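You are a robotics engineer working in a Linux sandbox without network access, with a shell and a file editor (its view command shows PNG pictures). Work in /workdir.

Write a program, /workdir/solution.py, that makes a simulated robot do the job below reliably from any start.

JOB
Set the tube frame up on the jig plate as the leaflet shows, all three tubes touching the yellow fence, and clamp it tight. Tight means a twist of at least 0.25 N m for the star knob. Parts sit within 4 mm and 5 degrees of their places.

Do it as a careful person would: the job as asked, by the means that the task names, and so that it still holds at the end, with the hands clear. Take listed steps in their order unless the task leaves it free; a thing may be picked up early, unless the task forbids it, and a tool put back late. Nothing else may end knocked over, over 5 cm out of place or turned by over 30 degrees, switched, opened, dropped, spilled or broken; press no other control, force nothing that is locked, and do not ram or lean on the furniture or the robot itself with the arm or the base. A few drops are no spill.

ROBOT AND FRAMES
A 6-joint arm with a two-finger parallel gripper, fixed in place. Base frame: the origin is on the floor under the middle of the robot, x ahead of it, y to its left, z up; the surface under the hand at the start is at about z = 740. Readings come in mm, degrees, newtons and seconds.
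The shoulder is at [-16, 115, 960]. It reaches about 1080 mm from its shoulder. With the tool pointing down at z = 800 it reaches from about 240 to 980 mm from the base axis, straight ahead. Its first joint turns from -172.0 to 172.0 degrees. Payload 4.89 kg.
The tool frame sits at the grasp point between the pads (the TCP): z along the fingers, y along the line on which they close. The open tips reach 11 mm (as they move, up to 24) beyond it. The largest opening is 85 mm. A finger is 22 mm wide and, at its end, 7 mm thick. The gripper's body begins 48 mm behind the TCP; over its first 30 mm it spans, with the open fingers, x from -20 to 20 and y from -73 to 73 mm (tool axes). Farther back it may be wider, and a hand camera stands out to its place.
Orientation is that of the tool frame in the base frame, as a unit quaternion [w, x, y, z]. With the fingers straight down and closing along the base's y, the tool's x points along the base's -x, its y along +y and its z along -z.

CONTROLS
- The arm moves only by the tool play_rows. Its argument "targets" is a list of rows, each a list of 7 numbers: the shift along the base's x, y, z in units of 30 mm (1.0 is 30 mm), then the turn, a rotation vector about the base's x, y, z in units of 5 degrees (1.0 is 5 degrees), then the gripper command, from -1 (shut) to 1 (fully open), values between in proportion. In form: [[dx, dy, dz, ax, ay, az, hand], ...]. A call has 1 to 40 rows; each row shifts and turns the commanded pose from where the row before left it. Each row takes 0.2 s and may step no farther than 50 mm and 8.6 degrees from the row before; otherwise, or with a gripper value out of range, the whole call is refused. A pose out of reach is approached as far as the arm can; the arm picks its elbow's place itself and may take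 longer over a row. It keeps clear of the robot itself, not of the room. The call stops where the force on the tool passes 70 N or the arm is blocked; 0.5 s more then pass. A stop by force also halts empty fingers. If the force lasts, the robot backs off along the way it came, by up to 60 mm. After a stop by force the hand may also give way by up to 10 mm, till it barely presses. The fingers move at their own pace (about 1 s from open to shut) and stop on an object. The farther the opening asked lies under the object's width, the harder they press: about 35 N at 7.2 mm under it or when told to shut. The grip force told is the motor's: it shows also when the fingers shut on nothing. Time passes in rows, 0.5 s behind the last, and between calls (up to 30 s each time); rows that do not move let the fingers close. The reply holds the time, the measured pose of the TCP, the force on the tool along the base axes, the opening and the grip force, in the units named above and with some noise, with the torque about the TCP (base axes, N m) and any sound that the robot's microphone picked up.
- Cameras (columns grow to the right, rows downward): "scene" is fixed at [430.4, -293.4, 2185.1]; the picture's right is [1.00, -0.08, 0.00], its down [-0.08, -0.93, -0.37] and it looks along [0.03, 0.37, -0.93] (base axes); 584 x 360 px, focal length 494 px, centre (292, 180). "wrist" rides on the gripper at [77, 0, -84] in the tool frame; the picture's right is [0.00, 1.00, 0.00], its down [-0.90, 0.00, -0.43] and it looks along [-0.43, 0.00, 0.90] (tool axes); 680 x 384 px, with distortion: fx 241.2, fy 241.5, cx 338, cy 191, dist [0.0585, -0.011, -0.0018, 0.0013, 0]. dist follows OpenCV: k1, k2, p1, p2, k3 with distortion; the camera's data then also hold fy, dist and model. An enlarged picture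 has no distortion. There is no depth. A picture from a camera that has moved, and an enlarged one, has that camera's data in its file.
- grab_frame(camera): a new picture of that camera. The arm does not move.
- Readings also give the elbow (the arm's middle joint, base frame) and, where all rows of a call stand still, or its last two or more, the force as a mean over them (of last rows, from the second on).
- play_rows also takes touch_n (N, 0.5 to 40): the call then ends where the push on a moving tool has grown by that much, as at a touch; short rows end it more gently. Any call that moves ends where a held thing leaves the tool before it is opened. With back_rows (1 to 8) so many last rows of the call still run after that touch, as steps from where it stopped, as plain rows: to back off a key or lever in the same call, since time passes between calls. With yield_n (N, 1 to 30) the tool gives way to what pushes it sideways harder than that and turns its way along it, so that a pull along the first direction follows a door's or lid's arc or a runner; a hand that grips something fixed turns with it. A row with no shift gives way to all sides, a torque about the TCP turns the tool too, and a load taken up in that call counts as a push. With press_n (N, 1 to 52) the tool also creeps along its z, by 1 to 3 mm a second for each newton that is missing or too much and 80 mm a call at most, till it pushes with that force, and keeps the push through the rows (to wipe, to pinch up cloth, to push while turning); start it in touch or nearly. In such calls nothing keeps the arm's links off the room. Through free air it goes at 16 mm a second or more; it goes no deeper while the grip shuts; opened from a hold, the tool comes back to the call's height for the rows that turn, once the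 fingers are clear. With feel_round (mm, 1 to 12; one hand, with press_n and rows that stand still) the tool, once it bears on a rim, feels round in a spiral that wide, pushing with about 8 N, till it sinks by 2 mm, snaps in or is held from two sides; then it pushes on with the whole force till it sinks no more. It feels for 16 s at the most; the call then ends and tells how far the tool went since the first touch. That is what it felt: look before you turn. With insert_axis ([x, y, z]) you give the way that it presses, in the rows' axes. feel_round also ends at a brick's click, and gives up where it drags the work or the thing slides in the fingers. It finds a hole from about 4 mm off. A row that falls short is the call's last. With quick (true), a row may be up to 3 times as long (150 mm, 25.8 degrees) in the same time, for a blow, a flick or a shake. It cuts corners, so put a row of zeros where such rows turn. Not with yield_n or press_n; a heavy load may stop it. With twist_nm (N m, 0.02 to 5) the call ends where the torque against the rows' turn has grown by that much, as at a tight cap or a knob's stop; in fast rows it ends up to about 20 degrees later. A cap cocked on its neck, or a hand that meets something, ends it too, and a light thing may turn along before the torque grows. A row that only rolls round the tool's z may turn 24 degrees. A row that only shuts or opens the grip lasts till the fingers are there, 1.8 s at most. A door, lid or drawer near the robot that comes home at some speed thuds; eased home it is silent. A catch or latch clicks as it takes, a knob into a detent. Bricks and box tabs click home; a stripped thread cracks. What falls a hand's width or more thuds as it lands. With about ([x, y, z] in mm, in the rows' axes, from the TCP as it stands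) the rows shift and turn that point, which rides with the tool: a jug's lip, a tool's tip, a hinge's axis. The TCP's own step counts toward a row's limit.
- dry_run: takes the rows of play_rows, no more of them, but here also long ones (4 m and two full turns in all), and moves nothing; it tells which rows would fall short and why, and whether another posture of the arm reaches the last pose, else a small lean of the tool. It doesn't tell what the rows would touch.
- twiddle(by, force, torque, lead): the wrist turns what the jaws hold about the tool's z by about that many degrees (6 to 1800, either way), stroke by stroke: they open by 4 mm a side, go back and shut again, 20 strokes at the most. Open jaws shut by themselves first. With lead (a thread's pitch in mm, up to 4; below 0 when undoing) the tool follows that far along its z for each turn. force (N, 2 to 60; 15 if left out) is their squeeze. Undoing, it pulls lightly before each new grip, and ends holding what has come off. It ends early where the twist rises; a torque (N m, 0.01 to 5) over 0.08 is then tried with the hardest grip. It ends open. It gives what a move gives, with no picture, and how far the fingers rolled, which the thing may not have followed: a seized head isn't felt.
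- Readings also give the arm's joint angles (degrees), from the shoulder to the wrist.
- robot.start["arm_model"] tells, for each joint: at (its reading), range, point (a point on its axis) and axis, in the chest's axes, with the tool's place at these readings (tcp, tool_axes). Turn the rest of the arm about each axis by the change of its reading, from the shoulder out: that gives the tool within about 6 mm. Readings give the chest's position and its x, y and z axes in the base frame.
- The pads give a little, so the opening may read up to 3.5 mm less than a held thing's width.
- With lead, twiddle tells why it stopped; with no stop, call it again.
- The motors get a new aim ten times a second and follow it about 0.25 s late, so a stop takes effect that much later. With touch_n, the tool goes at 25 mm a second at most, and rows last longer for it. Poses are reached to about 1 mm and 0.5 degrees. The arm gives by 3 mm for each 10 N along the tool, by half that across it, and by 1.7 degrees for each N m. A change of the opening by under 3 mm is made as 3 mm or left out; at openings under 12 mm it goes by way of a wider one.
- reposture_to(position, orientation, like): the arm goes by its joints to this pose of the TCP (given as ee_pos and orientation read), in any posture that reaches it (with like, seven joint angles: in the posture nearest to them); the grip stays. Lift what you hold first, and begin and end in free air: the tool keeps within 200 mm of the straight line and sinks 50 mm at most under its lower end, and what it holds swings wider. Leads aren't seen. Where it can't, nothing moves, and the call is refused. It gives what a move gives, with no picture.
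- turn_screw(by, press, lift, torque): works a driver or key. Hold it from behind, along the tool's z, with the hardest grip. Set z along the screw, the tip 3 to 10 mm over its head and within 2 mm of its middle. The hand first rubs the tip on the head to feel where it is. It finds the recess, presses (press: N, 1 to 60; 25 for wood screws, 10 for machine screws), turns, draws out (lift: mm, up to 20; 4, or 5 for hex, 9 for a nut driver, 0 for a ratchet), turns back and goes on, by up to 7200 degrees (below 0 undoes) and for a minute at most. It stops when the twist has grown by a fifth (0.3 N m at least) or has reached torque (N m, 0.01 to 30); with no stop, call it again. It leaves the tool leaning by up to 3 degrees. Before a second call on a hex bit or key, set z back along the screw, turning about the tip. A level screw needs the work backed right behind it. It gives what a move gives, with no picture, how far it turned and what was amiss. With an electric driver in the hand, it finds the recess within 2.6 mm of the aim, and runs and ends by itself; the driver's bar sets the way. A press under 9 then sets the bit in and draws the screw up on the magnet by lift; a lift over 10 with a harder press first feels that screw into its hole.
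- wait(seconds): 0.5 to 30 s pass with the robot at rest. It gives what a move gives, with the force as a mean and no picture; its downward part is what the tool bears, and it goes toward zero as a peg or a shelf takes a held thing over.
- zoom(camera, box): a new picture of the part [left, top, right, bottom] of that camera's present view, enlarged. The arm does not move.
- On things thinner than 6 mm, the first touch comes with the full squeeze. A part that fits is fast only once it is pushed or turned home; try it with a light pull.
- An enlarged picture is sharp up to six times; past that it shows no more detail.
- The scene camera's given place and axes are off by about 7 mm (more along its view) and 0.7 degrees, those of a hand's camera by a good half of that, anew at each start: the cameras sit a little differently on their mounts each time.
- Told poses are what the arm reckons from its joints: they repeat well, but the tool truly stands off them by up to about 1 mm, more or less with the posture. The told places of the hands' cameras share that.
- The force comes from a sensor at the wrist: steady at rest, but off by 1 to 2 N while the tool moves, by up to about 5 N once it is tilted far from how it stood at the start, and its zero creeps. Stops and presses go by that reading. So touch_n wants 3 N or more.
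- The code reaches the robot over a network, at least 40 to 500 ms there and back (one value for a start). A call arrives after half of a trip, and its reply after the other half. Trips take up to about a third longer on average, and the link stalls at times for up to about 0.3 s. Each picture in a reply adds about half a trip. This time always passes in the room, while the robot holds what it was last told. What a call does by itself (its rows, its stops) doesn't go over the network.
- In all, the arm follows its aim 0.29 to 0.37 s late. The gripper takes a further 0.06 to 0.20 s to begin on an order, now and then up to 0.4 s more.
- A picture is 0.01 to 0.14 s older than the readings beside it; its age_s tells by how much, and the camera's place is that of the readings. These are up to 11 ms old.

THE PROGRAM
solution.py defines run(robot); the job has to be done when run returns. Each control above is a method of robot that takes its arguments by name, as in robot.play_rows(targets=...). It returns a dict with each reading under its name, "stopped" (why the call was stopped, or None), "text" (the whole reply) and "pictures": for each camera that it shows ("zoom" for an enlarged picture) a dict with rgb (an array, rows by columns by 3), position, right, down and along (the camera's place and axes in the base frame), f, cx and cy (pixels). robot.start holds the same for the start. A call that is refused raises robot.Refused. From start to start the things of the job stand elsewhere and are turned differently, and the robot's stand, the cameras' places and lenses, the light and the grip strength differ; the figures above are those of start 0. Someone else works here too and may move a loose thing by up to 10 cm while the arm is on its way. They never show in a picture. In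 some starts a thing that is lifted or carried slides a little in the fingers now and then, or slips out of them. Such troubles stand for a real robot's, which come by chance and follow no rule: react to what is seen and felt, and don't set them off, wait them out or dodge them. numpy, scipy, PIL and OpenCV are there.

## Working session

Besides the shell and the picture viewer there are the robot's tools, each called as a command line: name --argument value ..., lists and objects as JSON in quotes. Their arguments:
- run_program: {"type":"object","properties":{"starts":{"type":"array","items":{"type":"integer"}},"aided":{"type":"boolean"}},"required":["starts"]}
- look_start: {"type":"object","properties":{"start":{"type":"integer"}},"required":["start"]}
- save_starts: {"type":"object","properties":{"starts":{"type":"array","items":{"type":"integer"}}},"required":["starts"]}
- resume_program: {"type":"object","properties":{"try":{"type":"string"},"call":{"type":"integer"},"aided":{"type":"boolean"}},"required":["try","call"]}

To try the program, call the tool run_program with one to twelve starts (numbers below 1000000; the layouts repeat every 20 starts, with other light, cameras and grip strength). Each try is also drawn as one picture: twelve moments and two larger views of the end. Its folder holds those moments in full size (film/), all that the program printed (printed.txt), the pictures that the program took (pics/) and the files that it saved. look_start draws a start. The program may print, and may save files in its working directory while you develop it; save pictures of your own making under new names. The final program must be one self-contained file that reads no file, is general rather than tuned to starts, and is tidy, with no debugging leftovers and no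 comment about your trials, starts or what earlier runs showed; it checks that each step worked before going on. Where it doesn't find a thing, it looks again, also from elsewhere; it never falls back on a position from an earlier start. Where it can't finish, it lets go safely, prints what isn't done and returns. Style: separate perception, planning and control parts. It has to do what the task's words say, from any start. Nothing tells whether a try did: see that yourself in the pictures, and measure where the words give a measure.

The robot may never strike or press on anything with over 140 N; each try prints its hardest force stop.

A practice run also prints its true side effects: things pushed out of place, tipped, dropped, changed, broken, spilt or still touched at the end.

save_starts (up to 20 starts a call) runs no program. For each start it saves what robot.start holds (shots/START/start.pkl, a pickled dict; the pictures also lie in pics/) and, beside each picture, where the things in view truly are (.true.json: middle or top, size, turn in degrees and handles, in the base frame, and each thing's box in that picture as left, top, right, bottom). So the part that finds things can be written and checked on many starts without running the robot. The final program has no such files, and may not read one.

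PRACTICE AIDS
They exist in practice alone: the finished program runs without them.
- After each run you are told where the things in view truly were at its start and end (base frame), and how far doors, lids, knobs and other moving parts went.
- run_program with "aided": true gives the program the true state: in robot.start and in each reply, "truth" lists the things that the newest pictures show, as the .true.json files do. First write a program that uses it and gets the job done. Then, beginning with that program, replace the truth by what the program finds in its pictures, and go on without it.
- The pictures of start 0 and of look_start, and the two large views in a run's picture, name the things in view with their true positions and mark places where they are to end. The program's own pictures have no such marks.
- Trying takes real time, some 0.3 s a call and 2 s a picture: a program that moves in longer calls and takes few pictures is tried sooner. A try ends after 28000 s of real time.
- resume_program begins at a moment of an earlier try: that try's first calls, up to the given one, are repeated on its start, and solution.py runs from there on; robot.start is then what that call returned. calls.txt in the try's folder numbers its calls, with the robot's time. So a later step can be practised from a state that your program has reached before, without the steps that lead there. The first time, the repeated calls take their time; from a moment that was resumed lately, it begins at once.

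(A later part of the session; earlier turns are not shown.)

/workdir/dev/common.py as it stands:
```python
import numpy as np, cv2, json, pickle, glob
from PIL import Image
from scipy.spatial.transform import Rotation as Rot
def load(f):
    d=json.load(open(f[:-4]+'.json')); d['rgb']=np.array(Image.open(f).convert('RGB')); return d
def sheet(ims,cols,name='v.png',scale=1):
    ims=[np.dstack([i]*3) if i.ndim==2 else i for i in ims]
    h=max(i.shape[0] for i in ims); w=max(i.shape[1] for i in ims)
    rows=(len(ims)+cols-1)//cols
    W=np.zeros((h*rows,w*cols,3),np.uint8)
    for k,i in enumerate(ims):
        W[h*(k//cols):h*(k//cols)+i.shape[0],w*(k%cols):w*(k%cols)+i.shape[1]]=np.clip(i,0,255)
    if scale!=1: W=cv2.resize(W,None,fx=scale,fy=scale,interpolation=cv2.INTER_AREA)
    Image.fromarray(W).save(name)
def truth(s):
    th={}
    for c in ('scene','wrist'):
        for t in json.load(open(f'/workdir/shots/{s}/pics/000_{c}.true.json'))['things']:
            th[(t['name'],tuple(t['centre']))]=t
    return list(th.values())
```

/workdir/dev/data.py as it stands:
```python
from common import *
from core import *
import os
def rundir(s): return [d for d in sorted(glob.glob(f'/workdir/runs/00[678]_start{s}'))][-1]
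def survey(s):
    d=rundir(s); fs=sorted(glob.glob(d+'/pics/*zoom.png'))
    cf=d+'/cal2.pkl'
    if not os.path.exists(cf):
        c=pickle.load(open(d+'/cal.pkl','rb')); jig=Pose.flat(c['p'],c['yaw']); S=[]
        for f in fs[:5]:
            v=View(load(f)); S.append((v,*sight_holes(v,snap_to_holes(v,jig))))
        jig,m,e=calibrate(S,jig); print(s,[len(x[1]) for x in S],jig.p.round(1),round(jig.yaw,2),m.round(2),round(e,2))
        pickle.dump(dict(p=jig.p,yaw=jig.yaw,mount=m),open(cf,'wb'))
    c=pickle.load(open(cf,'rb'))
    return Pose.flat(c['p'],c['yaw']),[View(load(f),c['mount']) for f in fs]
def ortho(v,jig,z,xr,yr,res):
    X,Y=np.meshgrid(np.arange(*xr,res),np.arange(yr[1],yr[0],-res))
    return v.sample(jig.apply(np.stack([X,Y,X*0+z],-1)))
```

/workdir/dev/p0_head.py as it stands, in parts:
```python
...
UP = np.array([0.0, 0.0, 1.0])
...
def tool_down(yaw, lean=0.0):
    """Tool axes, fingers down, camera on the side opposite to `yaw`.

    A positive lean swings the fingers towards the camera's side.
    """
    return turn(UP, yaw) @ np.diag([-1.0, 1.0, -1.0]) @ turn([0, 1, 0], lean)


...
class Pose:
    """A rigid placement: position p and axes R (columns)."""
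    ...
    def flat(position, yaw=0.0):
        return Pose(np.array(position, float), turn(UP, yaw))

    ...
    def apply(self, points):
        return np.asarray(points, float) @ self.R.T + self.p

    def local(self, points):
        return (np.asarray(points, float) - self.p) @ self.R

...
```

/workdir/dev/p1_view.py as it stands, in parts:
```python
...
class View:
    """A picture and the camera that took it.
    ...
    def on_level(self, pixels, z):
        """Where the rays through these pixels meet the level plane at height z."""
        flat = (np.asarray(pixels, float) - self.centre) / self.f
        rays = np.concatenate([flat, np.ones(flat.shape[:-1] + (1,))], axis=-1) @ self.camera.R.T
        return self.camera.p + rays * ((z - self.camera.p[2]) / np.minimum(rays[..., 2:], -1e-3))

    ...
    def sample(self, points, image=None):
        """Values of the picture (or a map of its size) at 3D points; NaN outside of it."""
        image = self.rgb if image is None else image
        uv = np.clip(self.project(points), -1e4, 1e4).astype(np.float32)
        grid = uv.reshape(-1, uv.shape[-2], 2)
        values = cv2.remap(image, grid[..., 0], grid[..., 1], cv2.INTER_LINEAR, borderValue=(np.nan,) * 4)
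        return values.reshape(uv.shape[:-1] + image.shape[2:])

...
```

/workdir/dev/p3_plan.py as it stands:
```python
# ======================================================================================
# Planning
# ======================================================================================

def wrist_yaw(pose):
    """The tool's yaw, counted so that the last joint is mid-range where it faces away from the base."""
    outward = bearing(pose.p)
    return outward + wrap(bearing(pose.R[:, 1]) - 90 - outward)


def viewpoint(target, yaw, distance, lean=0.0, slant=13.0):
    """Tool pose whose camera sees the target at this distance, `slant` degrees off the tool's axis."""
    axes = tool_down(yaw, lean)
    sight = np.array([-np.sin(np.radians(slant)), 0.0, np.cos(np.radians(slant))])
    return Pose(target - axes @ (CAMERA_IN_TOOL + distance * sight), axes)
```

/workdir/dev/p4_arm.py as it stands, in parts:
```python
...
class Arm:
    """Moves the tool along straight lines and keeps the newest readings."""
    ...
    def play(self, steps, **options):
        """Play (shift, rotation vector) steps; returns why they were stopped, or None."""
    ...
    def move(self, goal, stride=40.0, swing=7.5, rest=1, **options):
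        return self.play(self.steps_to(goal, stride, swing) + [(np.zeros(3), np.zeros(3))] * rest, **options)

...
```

View /workdir/v.png

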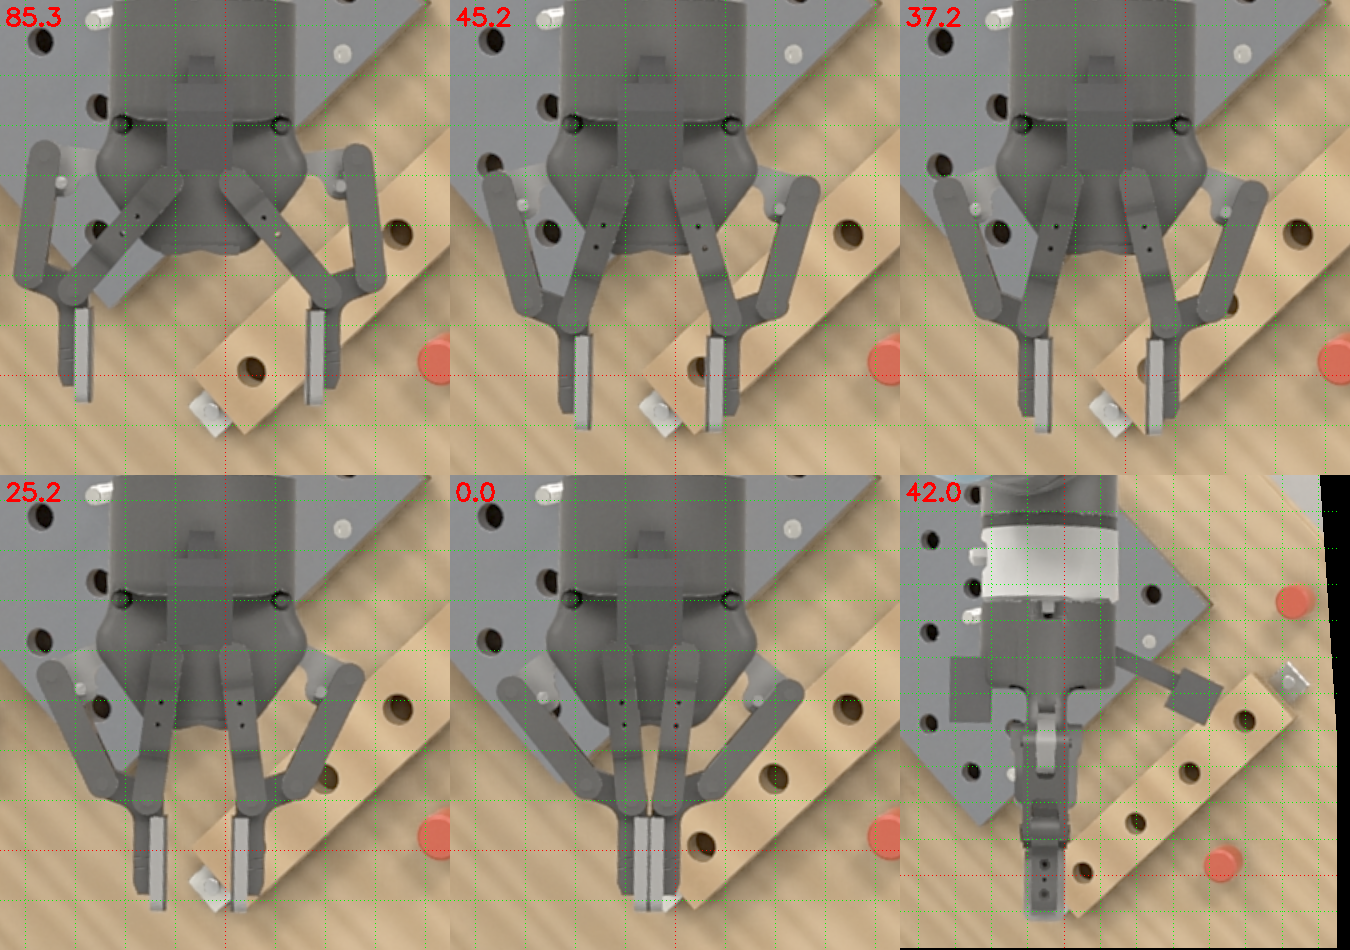

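```bash
cd /workdir/dev; cat > t5.py <<'EOF'
from data import *
jig,vs=survey(0)
m=pickle.load(open(rundir(0)+'/cal2.pkl','rb'))['mount']
v=View(load('/workdir/runs/004_start0/pics/004_zoom.png'),m)
L=Pose.flat([785,515,740],-44)
print(L.local(v.on_level(np.array([[773-680,413-384],[1256-680,415-384.]]),741)).round(1))
v=View(load('/workdir/runs/004_start0/pics/001_zoom.png'))
print(L.local(v.on_level(np.array([[869-680,2],[1157-680,178.]]),1005)).round(1))
print(L.local(v.on_level(np.array([[789-680,192],[1038-680,359.],[1111-680,262]]),741)).round(1))
for s in range(20):
    jig,vs=survey(s)
    print(s,' '.join(f"{t['name'].split()[0][:2]}{jig.local(t['centre'])[:2].round().astype(int).tolist()}" for t in truth(s)))
EOF
python3 t5.py
cat > job2.py <<'EOF'
Z3=np.zeros(3)
def run(robot):
    import pickle
    arm=Arm(robot)
    c=pickle.load(open('/workdir/runs/007_start0/cal2.pkl','rb')); jig=Pose.flat(c['p'],c['yaw']); arm.mount=c['mount']
    F=jig.yaw+90
    log=[]
    def say(tag):
        r=arm.reply; print(tag,jig.local(arm.pose.p).round(1),r['ft_force'],r['torque'],r['width'],r['gripper_force'],r['stopped'],[l for l in r['text'].split('\n') if l.split(':')[0] not in ('clock','ee_pos','orientation','ft_force','torque','width','gripper_force','joint angles','elbow','chest position','chest axes','joints allow a turn about the tool\'s z of')])
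    def grip(w):
        arm.command=w/42.5-1; arm.play([(Z3,Z3)]*2); say(f'grip{w}')
    def go(p,yaw,fine=False,**kw):
        g=Pose(np.array(p,float),tool_down(yaw)); arm.move(g,**kw)
        if fine: arm.move(g)
    def look(tag,box):
        pic=robot.zoom(camera='wrist',box=box)['pictures']['zoom']; log.append((tag,arm.pose.p,arm.pose.R,arm.width,pic))
    HAND=[238,205,438,318]
    # pin
    go([727,54,850],F,True); grip(42); look('pinpre',[238,120,438,233]); say('over')
    go([727,54,740+14+24],F,touch_n=8); say('down'); grip(0); look('pinheld',HAND)
    go([727,54,850],F); say('lift'); look('pinheld',HAND)
    go(jig.apply([25,-100,90]),F)
    go(jig.apply([25,-100,46]),F,True); say('over hole'); look('pinhole',HAND)
    go(jig.apply([25,-100,20]),F,touch_n=10,stride=5); say('in'); look('pinin',HAND)
    grip(40); go(jig.apply([25,-100,90]),F); look('pinfree',[238,120,438,233])
    # tube
    grip(48); go([356,430,850],33,True); look('tubepre',[113,0,567,256]); go([356,430,740+8+24],33,touch_n=8); grip(0)
    go([356,430,860],33); say('lift'); look('tubeheld',[113,0,567,256]); robot.grab_frame(camera='wrist')
    go(jig.apply([-32,-70,80]),jig.yaw,True); robot.grab_frame(camera='wrist')
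    go(jig.apply([-32,-70,25]),jig.yaw,touch_n=5,stride=10); say('tube down')
    arm.play([(UP*1.0,Z3)]); say('up')
    arm.play([(-jig.R[:,0]*2,Z3)]*6,touch_n=6); say('fence'); robot.grab_frame(camera='wrist')
    grip(40); arm.play([(UP*30,Z3)]*3)
    # bar
    grip(44); go([805,-52,850],28,True); go([805,-52,740+2+24],28,touch_n=8); grip(0)
    go([805,-52,870],28); say('lift'); look('barheld',[170,130,510,322])
    pickle.dump(log,open('log.pkl','wb'))
EOF
cat p0_head.py p1_view.py p3_plan.py p4_arm.py job2.py > ../solution.py
```

```text
[[ 213.8  -92.     1. ]
 [-212.8  -92.4    1. ]]
[[-221.2   60.4  265. ]
 [ 197.3   68.2  265. ]]
[[-222.9  -85.1    1. ]
 [ 200.5  -77.4    1. ]
 [ 196.1  110.6    1. ]]
0 st[25, 168] st[275, 208] st[152, -177] st[256, -3] lo[-459, 76] lo[-272, -1] sh[-184, 120] cl[386, -23] st[277, -162] le[-30, 363]
1 st[196, -125] st[407, -75] st[232, 76] st[357, -119] lo[-237, 2] lo[-310, 31] sh[-439, -74] cl[132, 62] st[271, -129]
2 st[143, -145] st[-111, -150] st[466, 57] st[336, -18] lo[-251, -95] lo[-329, 63] sh[-371, -89] cl[301, 190] st[266, 28]
3 st[-42, -169] st[125, 146] st[417, -90] st[-48, 168] lo[-379, -95] lo[-227, 37] sh[-384, 129] cl[330, -75] st[57, -144]
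4 st[-79, -150] st[320, 143] st[9, 169] st[426, 22] lo[-359, 85] lo[-294, 77] sh[-470, 38] cl[263, 23] st[209, 203]
5 st[260, -76] st[136, -167] st[152, 168] st[419, -67] lo[-215, 66] lo[-328, -63] sh[-354, 125] cl[251, 66] st[338, -107]
6 st[246, -105] st[9, 197] st[158, 165] st[185, 228] lo[-162, 148] lo[-359, 62] sh[-334, -102] cl[336, 5] st[275, 155]
7 st[141, 95] st[258, 23] st[259, -61] st[267, 104] lo[-223, -46] lo[-381, -92] sh[-408, 65] cl[91, 178] st[426, 39]
8 st[258, -16] st[146, -36] st[16, -167] st[146, 118] lo[-212, 122] lo[-299, 31] sh[-426, 132] cl[362, 92] st[351, -73]
9 st[-38, 146] st[60, -156] st[146, -162] st[123, -76] lo[-183, 75] lo[-263, -94] sh[-392, 66] cl[326, -49] st[277, 191]
10 st[135, -28] st[253, 83] st[445, -48] st[64, 145] lo[-203, -81] lo[-259, 46] sh[-456, 29] cl[321, -38] st[197, -166]
11 st[289, -159] st[161, -134] st[144, -50] st[162, 250] lo[-228, -57] lo[-450, 86] sh[-343, 7] cl[340, 139] st[357, -109] le[-106, 288]
12 st[124, -75] st[180, -164] st[38, 176] st[147, 96] lo[-212, 54] lo[-300, -7] sh[-411, 151] cl[181, 170] st[392, 36]
13 st[291, -69] st[37, -138] st[186, 219] st[346, -115] lo[25, 169] lo[-373, 12] sh[-224, -25] cl[337, 4] st[133, -134] le[-85, 357]
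14 st[309, 203] st[294, -13] st[84, 173] st[43, -147] lo[-231, 68] lo[-305, -4] sh[-396, 82] cl[394, -65] st[137, -21]
15 st[137, -169] st[284, -60] st[46, -161] st[301, 4] lo[-427, 148] lo[-221, -13] sh[-380, -28] cl[319, 229] st[421, -36]
16 st[406, 83] st[139, 147] st[124, -45] st[54, 157] lo[-222, 14] lo[-312, 3] sh[-445, -86] cl[315, -33] st[78, -172]
17 st[268, -158] st[228, 205] st[132, 195] st[-41, 141] lo[-219, 86] lo[-314, 31] sh[-389, 175] cl[294, -35] st[382, 104]
18 st[143, -108] st[268, -61] st[237, -137] st[49, -138] lo[-234, -51] lo[-312, -63] sh[-455, -40] cl[359, 82] st[385, -43]
19 st[124, 63] st[79, -157] st[387, 120] st[219, -129] lo[-231, 109] lo[-300, -36] sh[-387, -132] cl[285, 20] st[354, -136]
```

run_program --starts '[0]'

```text
start 0: the program ran to its end; ended at 61 s after 43 calls; force stops 0; side effects: fj bar is still touched; picture: runs/010_start0/film.png
truly, at the start (base frame, mm): stop pin middle [685.0, 338.0, 759.0], turned 86.0 degrees; stop pin middle [890.0, 190.0, 759.0], turned -139.0 degrees; stop pin middle [531.0, 5.0, 759.0], turned 137.0 degrees; stop pin middle [727.0, 54.0, 759.0], turned -31.0 degrees; long square tube middle [278.0, 616.0, 755.0], turned 35.0 degrees; long square tube middle [356.0, 430.0, 755.0], turned 33.0 degrees; short square tube middle [504.0, 452.0, 755.0], turned 48.0 degrees; clamp bar middle [805.0, -52.0, 747.0], turned 118.0 degrees; star knob middle [630.0, -73.0, 755.0], turned -168.0 degrees; leaflet middle [785.0, 515.0, 873.0], turned -44.0 degrees
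truly, at the end (base frame, mm): stop pin middle [685.0, 338.0, 759.0], turned 86.0 degrees; stop pin middle [890.0, 190.0, 759.0], turned -139.0 degrees; stop pin middle [770.0, 77.0, 759.0], turned -27.0 degrees; long square tube middle [278.0, 616.0, 755.0], turned 35.0 degrees; long square tube middle [472.0, 214.0, 779.0], turned -45.0 degrees; short square tube middle [504.0, 452.0, 755.0], turned 48.0 degrees; clamp bar middle [804.0, -52.0, 850.0], turned 118.0 degrees; torch nozzle middle [1015.0, -322.0, 843.0], turned -45.0 degrees
55.4  -3.2  84.8] [0.0, -0.1, 0.1] [0.02, -0.01, 0.01] 42.4 0.0 None ['mean force: [-0.09, -0.17, 0.25]']
down [256.2  -3.   14.4] [-0.1, -0.1, 0.7] [0.0, -0.02, 0.0] 42.4 0.0 None []
grip0 [256.2  -3.   14.5] [0.0, -0.3, 0.4] [0.04, -0.01, 0.01] 0.0 23.6 None ['mean force: [-0.1, -0.14, 0.68]']
lift [255.8  -3.1  86.5] [-0.2, -0.4, -0.4] [0.04, -0.04, 0.0] 0.0 23.7 None []
over hole [ 25.5 -99.1  45.8] [0.3, -0.2, 0.3] [0.01, 0.02, 0.01] 0.0 23.6 None []
in [ 24.4 -99.9  24. ] [0.0, 0.0, 0.9] [0.0, 0.01, 0.02] 0.0 23.7 stopped in row 7: the force on the tool changed by as much as was asked; the commanded pose now lies on the row's line, as far along as the tool got ["stopped in row 7: the force on the tool changed by as much as was asked; the commanded pose now lies on the row's line, as far along as the tool got"]
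grip40 [ 24.4 -99.9  24. ] [-0.1, -0.1, 0.1] [0.0, -0.01, 0.0] 40.0 0.0 None ['mean force: [-0.23, 0.11, 0.55]']
grip48 [ 24.4 -99.8  90.2] [0.8, -0.2, 0.1] [0.05, 0.11, 0.01] 48.0 0.1 None ['mean force: [0.53, -0.22, 0.24]']
grip0 [-272.    -0.8    8.6] [0.6, 0.0, 0.2] [0.08, -0.08, -0.01] 30.0 35.0 None ['mean force: [0.23, -0.27, 0.73]']
lift [-272.7   -0.5   96.1] [0.2, -0.2, -2.1] [0.02, 0.0, 0.01] 30.0 34.8 None []
tube down [-32.1 -70.6  33.2] [0.2, -0.2, -1.2] [0.04, 0.03, 0.01] 30.0 34.5 stopped in row 6: the force on the tool changed by as much as was asked; the commanded pose now lies on the row's line, as far along as the tool got ["stopped in row 6: the force on the tool changed by as much as was asked; the commanded pose now lies on the row's line, as far along as the tool got"]
up [-32.4 -70.4  34. ] [0.0, -0.1, -1.5] [0.03, 0.01, 0.01] 30.0 34.5 None []
fence [-37.6 -70.6  34.3] [0.9, -0.8, -1.2] [0.04, 0.03, 0.0] 30.0 35.4 stopped in row 6: the force on the tool changed by as much as was asked; the commanded pose now lies on the row's line, as far along as the tool got ["stopped in row 6: the force on the tool changed by as much as was asked; the commanded pose now lies on the row's line, as far along as the tool got"]
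grip40 [-37.5 -70.7  34.3] [0.4, 0.5, 0.2] [-0.08, 0.06, 0.0] 40.5 0.0 None ['mean force: [0.5, 0.01, -0.53]']
grip44 [-37.7 -71.  124. ] [0.4, -0.1, 0.4] [0.02, 0.05, 0.01] 44.4 0.1 None ['mean force: [0.3, -0.04, 0.2]']
grip0 [385.8 -22.3   2.4] [1.4, -0.1, 0.3] [-0.13, 0.31, 0.04] 24.8 34.8 None ['mean force: [0.21, -0.33, 0.77]']
lift [386.  -23.6 106. ] [0.0, -0.2, -4.2] [0.03, 0.0, -0.01] 24.8 34.6 None []
```

```bash
cd /workdir/dev; cat > t6.py <<'EOF'
from data import *
d=sorted(glob.glob('/workdir/runs/*_start0'))[-1]
fs=sorted(glob.glob(d+'/pics/*.png'))[2:]
print([f[-13:] for f in fs])
sheet([load(fs[i])['rgb'] for i in (0,1,6,7,8,9,10,11)],2,'../v.png',.8)
EOF
python3 t6.py; head -c 600 ../runs/010_start0/printed.txt; head -8 ../runs/010_start0/calls.txt
```

```text
['/005_zoom.png', '/009_zoom.png', '/011_zoom.png', '/016_zoom.png', '/018_zoom.png', '/022_zoom.png', '/027_zoom.png', '/032_zoom.png', '033_wrist.png', '037_wrist.png', '042_wrist.png', '/053_zoom.png']
grip42 [255.4  -3.2  84.8] [0.0, -0.1, 0.1] [0.02, -0.01, 0.01] 42.4 0.0 None ['mean force: [-0.09, -0.17, 0.25]']
over [255.4  -3.2  84.8] [0.0, -0.1, 0.1] [0.02, -0.01, 0.01] 42.4 0.0 None ['mean force: [-0.09, -0.17, 0.25]']
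down [256.2  -3.   14.4] [-0.1, -0.1, 0.7] [0.0, -0.02, 0.0] 42.4 0.0 None []
grip0 [256.2  -3.   14.5] [0.0, -0.3, 0.4] [0.04, -0.01, 0.01] 0.0 23.6 None ['mean force: [-0.1, -0.14, 0.68]']
lift [255.8  -3.1  86.5] [-0.2, -0.4, -0.4] [0.04, -0.04, 0.0] 0.0 23.7 None []
over hole [ 25.5 -99.1  45.8] [0.3, -0.2, 0.3] [0.01, 0.02, 0.01] 0.0 23.6 None []
in [ 24.4 -99.9  21 3.6 s play_rows
2 4.7 s play_rows
3 6.4 s play_rows
4 6.5 s zoom
5 10.2 s play_rows
6 12.1 s play_rows
7 12.2 s zoom
8 13.5 s play_rows
```

View /workdir/v.png

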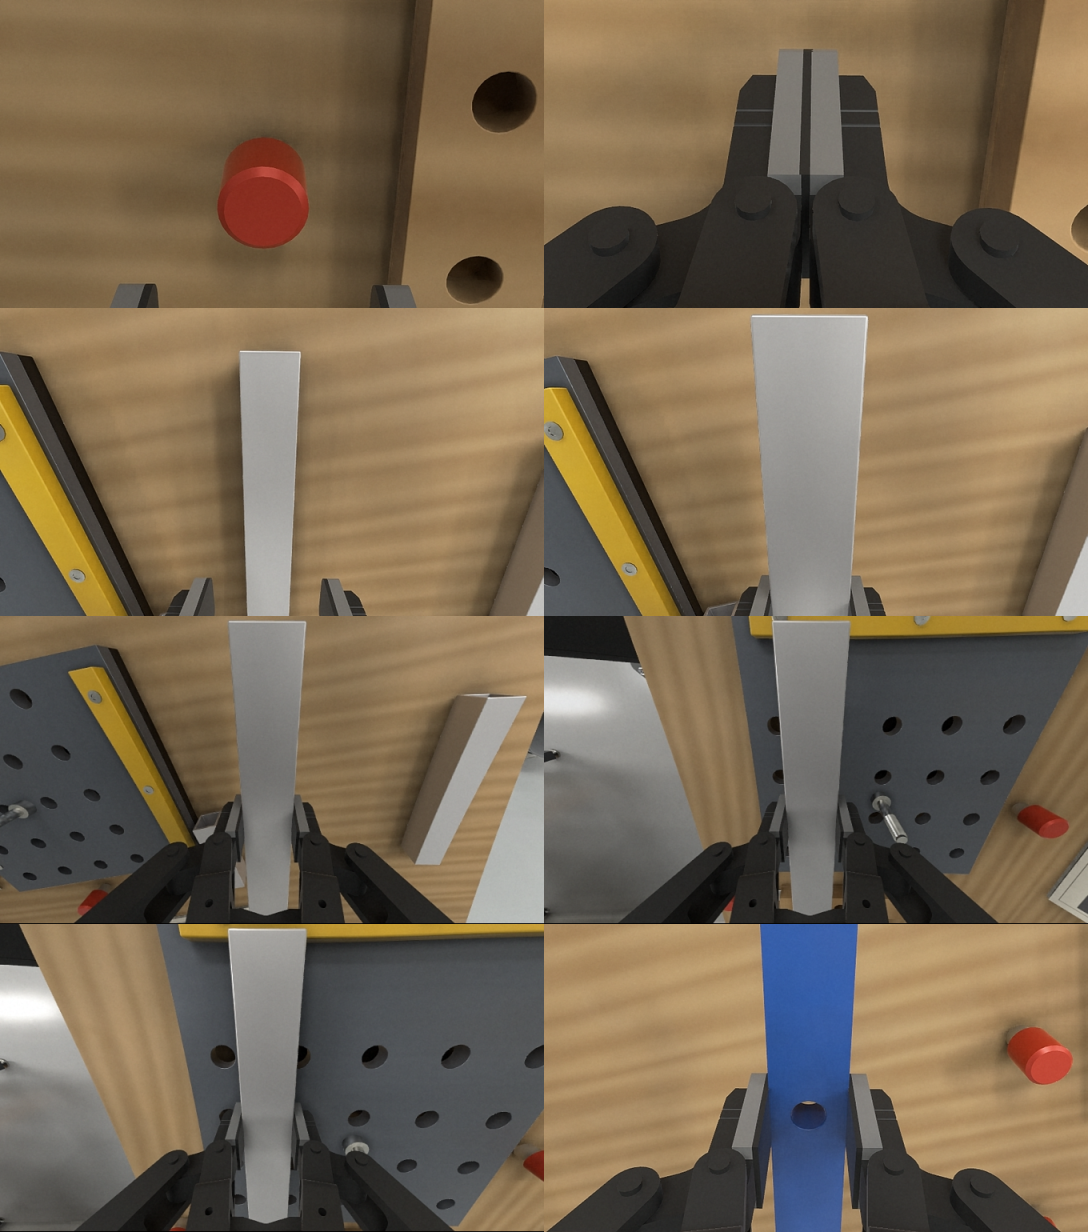

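```bash
cd /workdir/dev; cat > job3.py <<'EOF'
def run(robot):
    import pickle
    arm=Arm(robot)
    Z=[282,108,395,172]
    for tgt,yaw,lean in (([747,354,752],45,13),([747,354,752],-45,13),([878,247,755],-20,-45),([878,247,755],20,-10),([811,405,759],-10,-45)):
        g=viewpoint(np.array(tgt,float),yaw,220,lean)
        arm.move(Pose(np.array([*g.p[:2],1000]),g.R)); arm.move(g,rest=2); print(arm.reply['stopped']); arm.look(Z)
EOF
cat p0_head.py p1_view.py p3_plan.py p4_arm.py job3.py > ../solution.py
```

```text
(no output)
```

run_program --starts '[7]'

```text
start 7: the program ran to its end; ended at 25 s after 15 calls; force stops 0; side effects: none; picture: runs/011_start7/film.png
truly, at the start (base frame, mm): stop pin middle [715.0, 488.0, 759.0], turned 31.0 degrees; stop pin middle [747.0, 354.0, 752.0], turned -134.0 degrees; stop pin middle [689.0, 294.0, 759.0], turned 68.0 degrees; stop pin middle [811.0, 405.0, 759.0], turned 71.0 degrees; long square tube middle [357.0, 644.0, 755.0], turned 50.0 degrees; long square tube middle [213.0, 723.0, 755.0], turned -78.0 degrees; short square tube middle [304.0, 853.0, 755.0], turned 38.0 degrees; clamp bar middle [738.0, 582.0, 747.0], turned 33.0 degrees; star knob middle [878.0, 247.0, 755.0], turned -115.0 degrees
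truly, at the end (base frame, mm): stop pin middle [715.0, 488.0, 759.0], turned 31.0 degrees; stop pin middle [747.0, 354.0, 752.0], turned -134.0 degrees; stop pin middle [689.0, 294.0, 759.0], turned 68.0 degrees; stop pin middle [811.0, 405.0, 759.0], turned 71.0 degrees; long square tube middle [357.0, 644.0, 755.0], turned 50.0 degrees; long square tube middle [213.0, 723.0, 755.0], turned -78.0 degrees; short square tube middle [304.0, 853.0, 755.0], turned 38.0 degrees; clamp bar middle [738.0, 582.0, 747.0], turned 33.0 degrees; star knob middle [878.0, 247.0, 755.0], turned -115.0 degrees; leaflet middle [749.0, 834.0, 873.0], turned -46.0 degrees
None
None
None
None
None
```

```bash
cd /workdir/dev; cat > t7.py <<'EOF'
from data import *
d=sorted(glob.glob('/workdir/runs/*_start7'))[-1]
m=pickle.load(open(rundir(7)+'/cal2.pkl','rb'))['mount']
vs=[View(load(f),m) for f in sorted(glob.glob(d+'/pics/*zoom.png'))]
def grid(v,T,ax):
    A,B=np.meshgrid(np.arange(-30,30,.15),np.arange(30,-30,-.15))
    P=np.stack([A,B,A*0] if ax==0 else [A*0,A,B],-1)
    im=(np.clip(np.nan_to_num(v.sample(T.apply(P)))/255,0,1)**.7*255).astype(np.uint8).copy()
    for a in range(-25,30,5):
        i=int((a+30)/.15); im[::5,i]=(0,255,0) if a else (255,255,255); im[i,::5]=(0,255,0) if a else (255,255,255)
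    return im
sheet([grid(vs[0],Pose.flat([747,354,752.5],-44),0),grid(vs[1],Pose.flat([747,354,752.5],-44),0),grid(vs[3],Pose.flat([878,247,771],-115),0),grid(vs[2],Pose.flat([878,247,755],-20),1),grid(vs[4],Pose.flat([811,405,760],-10),1)],3,'../v.png')
EOF
python3 t7.py
```

```text
(no output)
```

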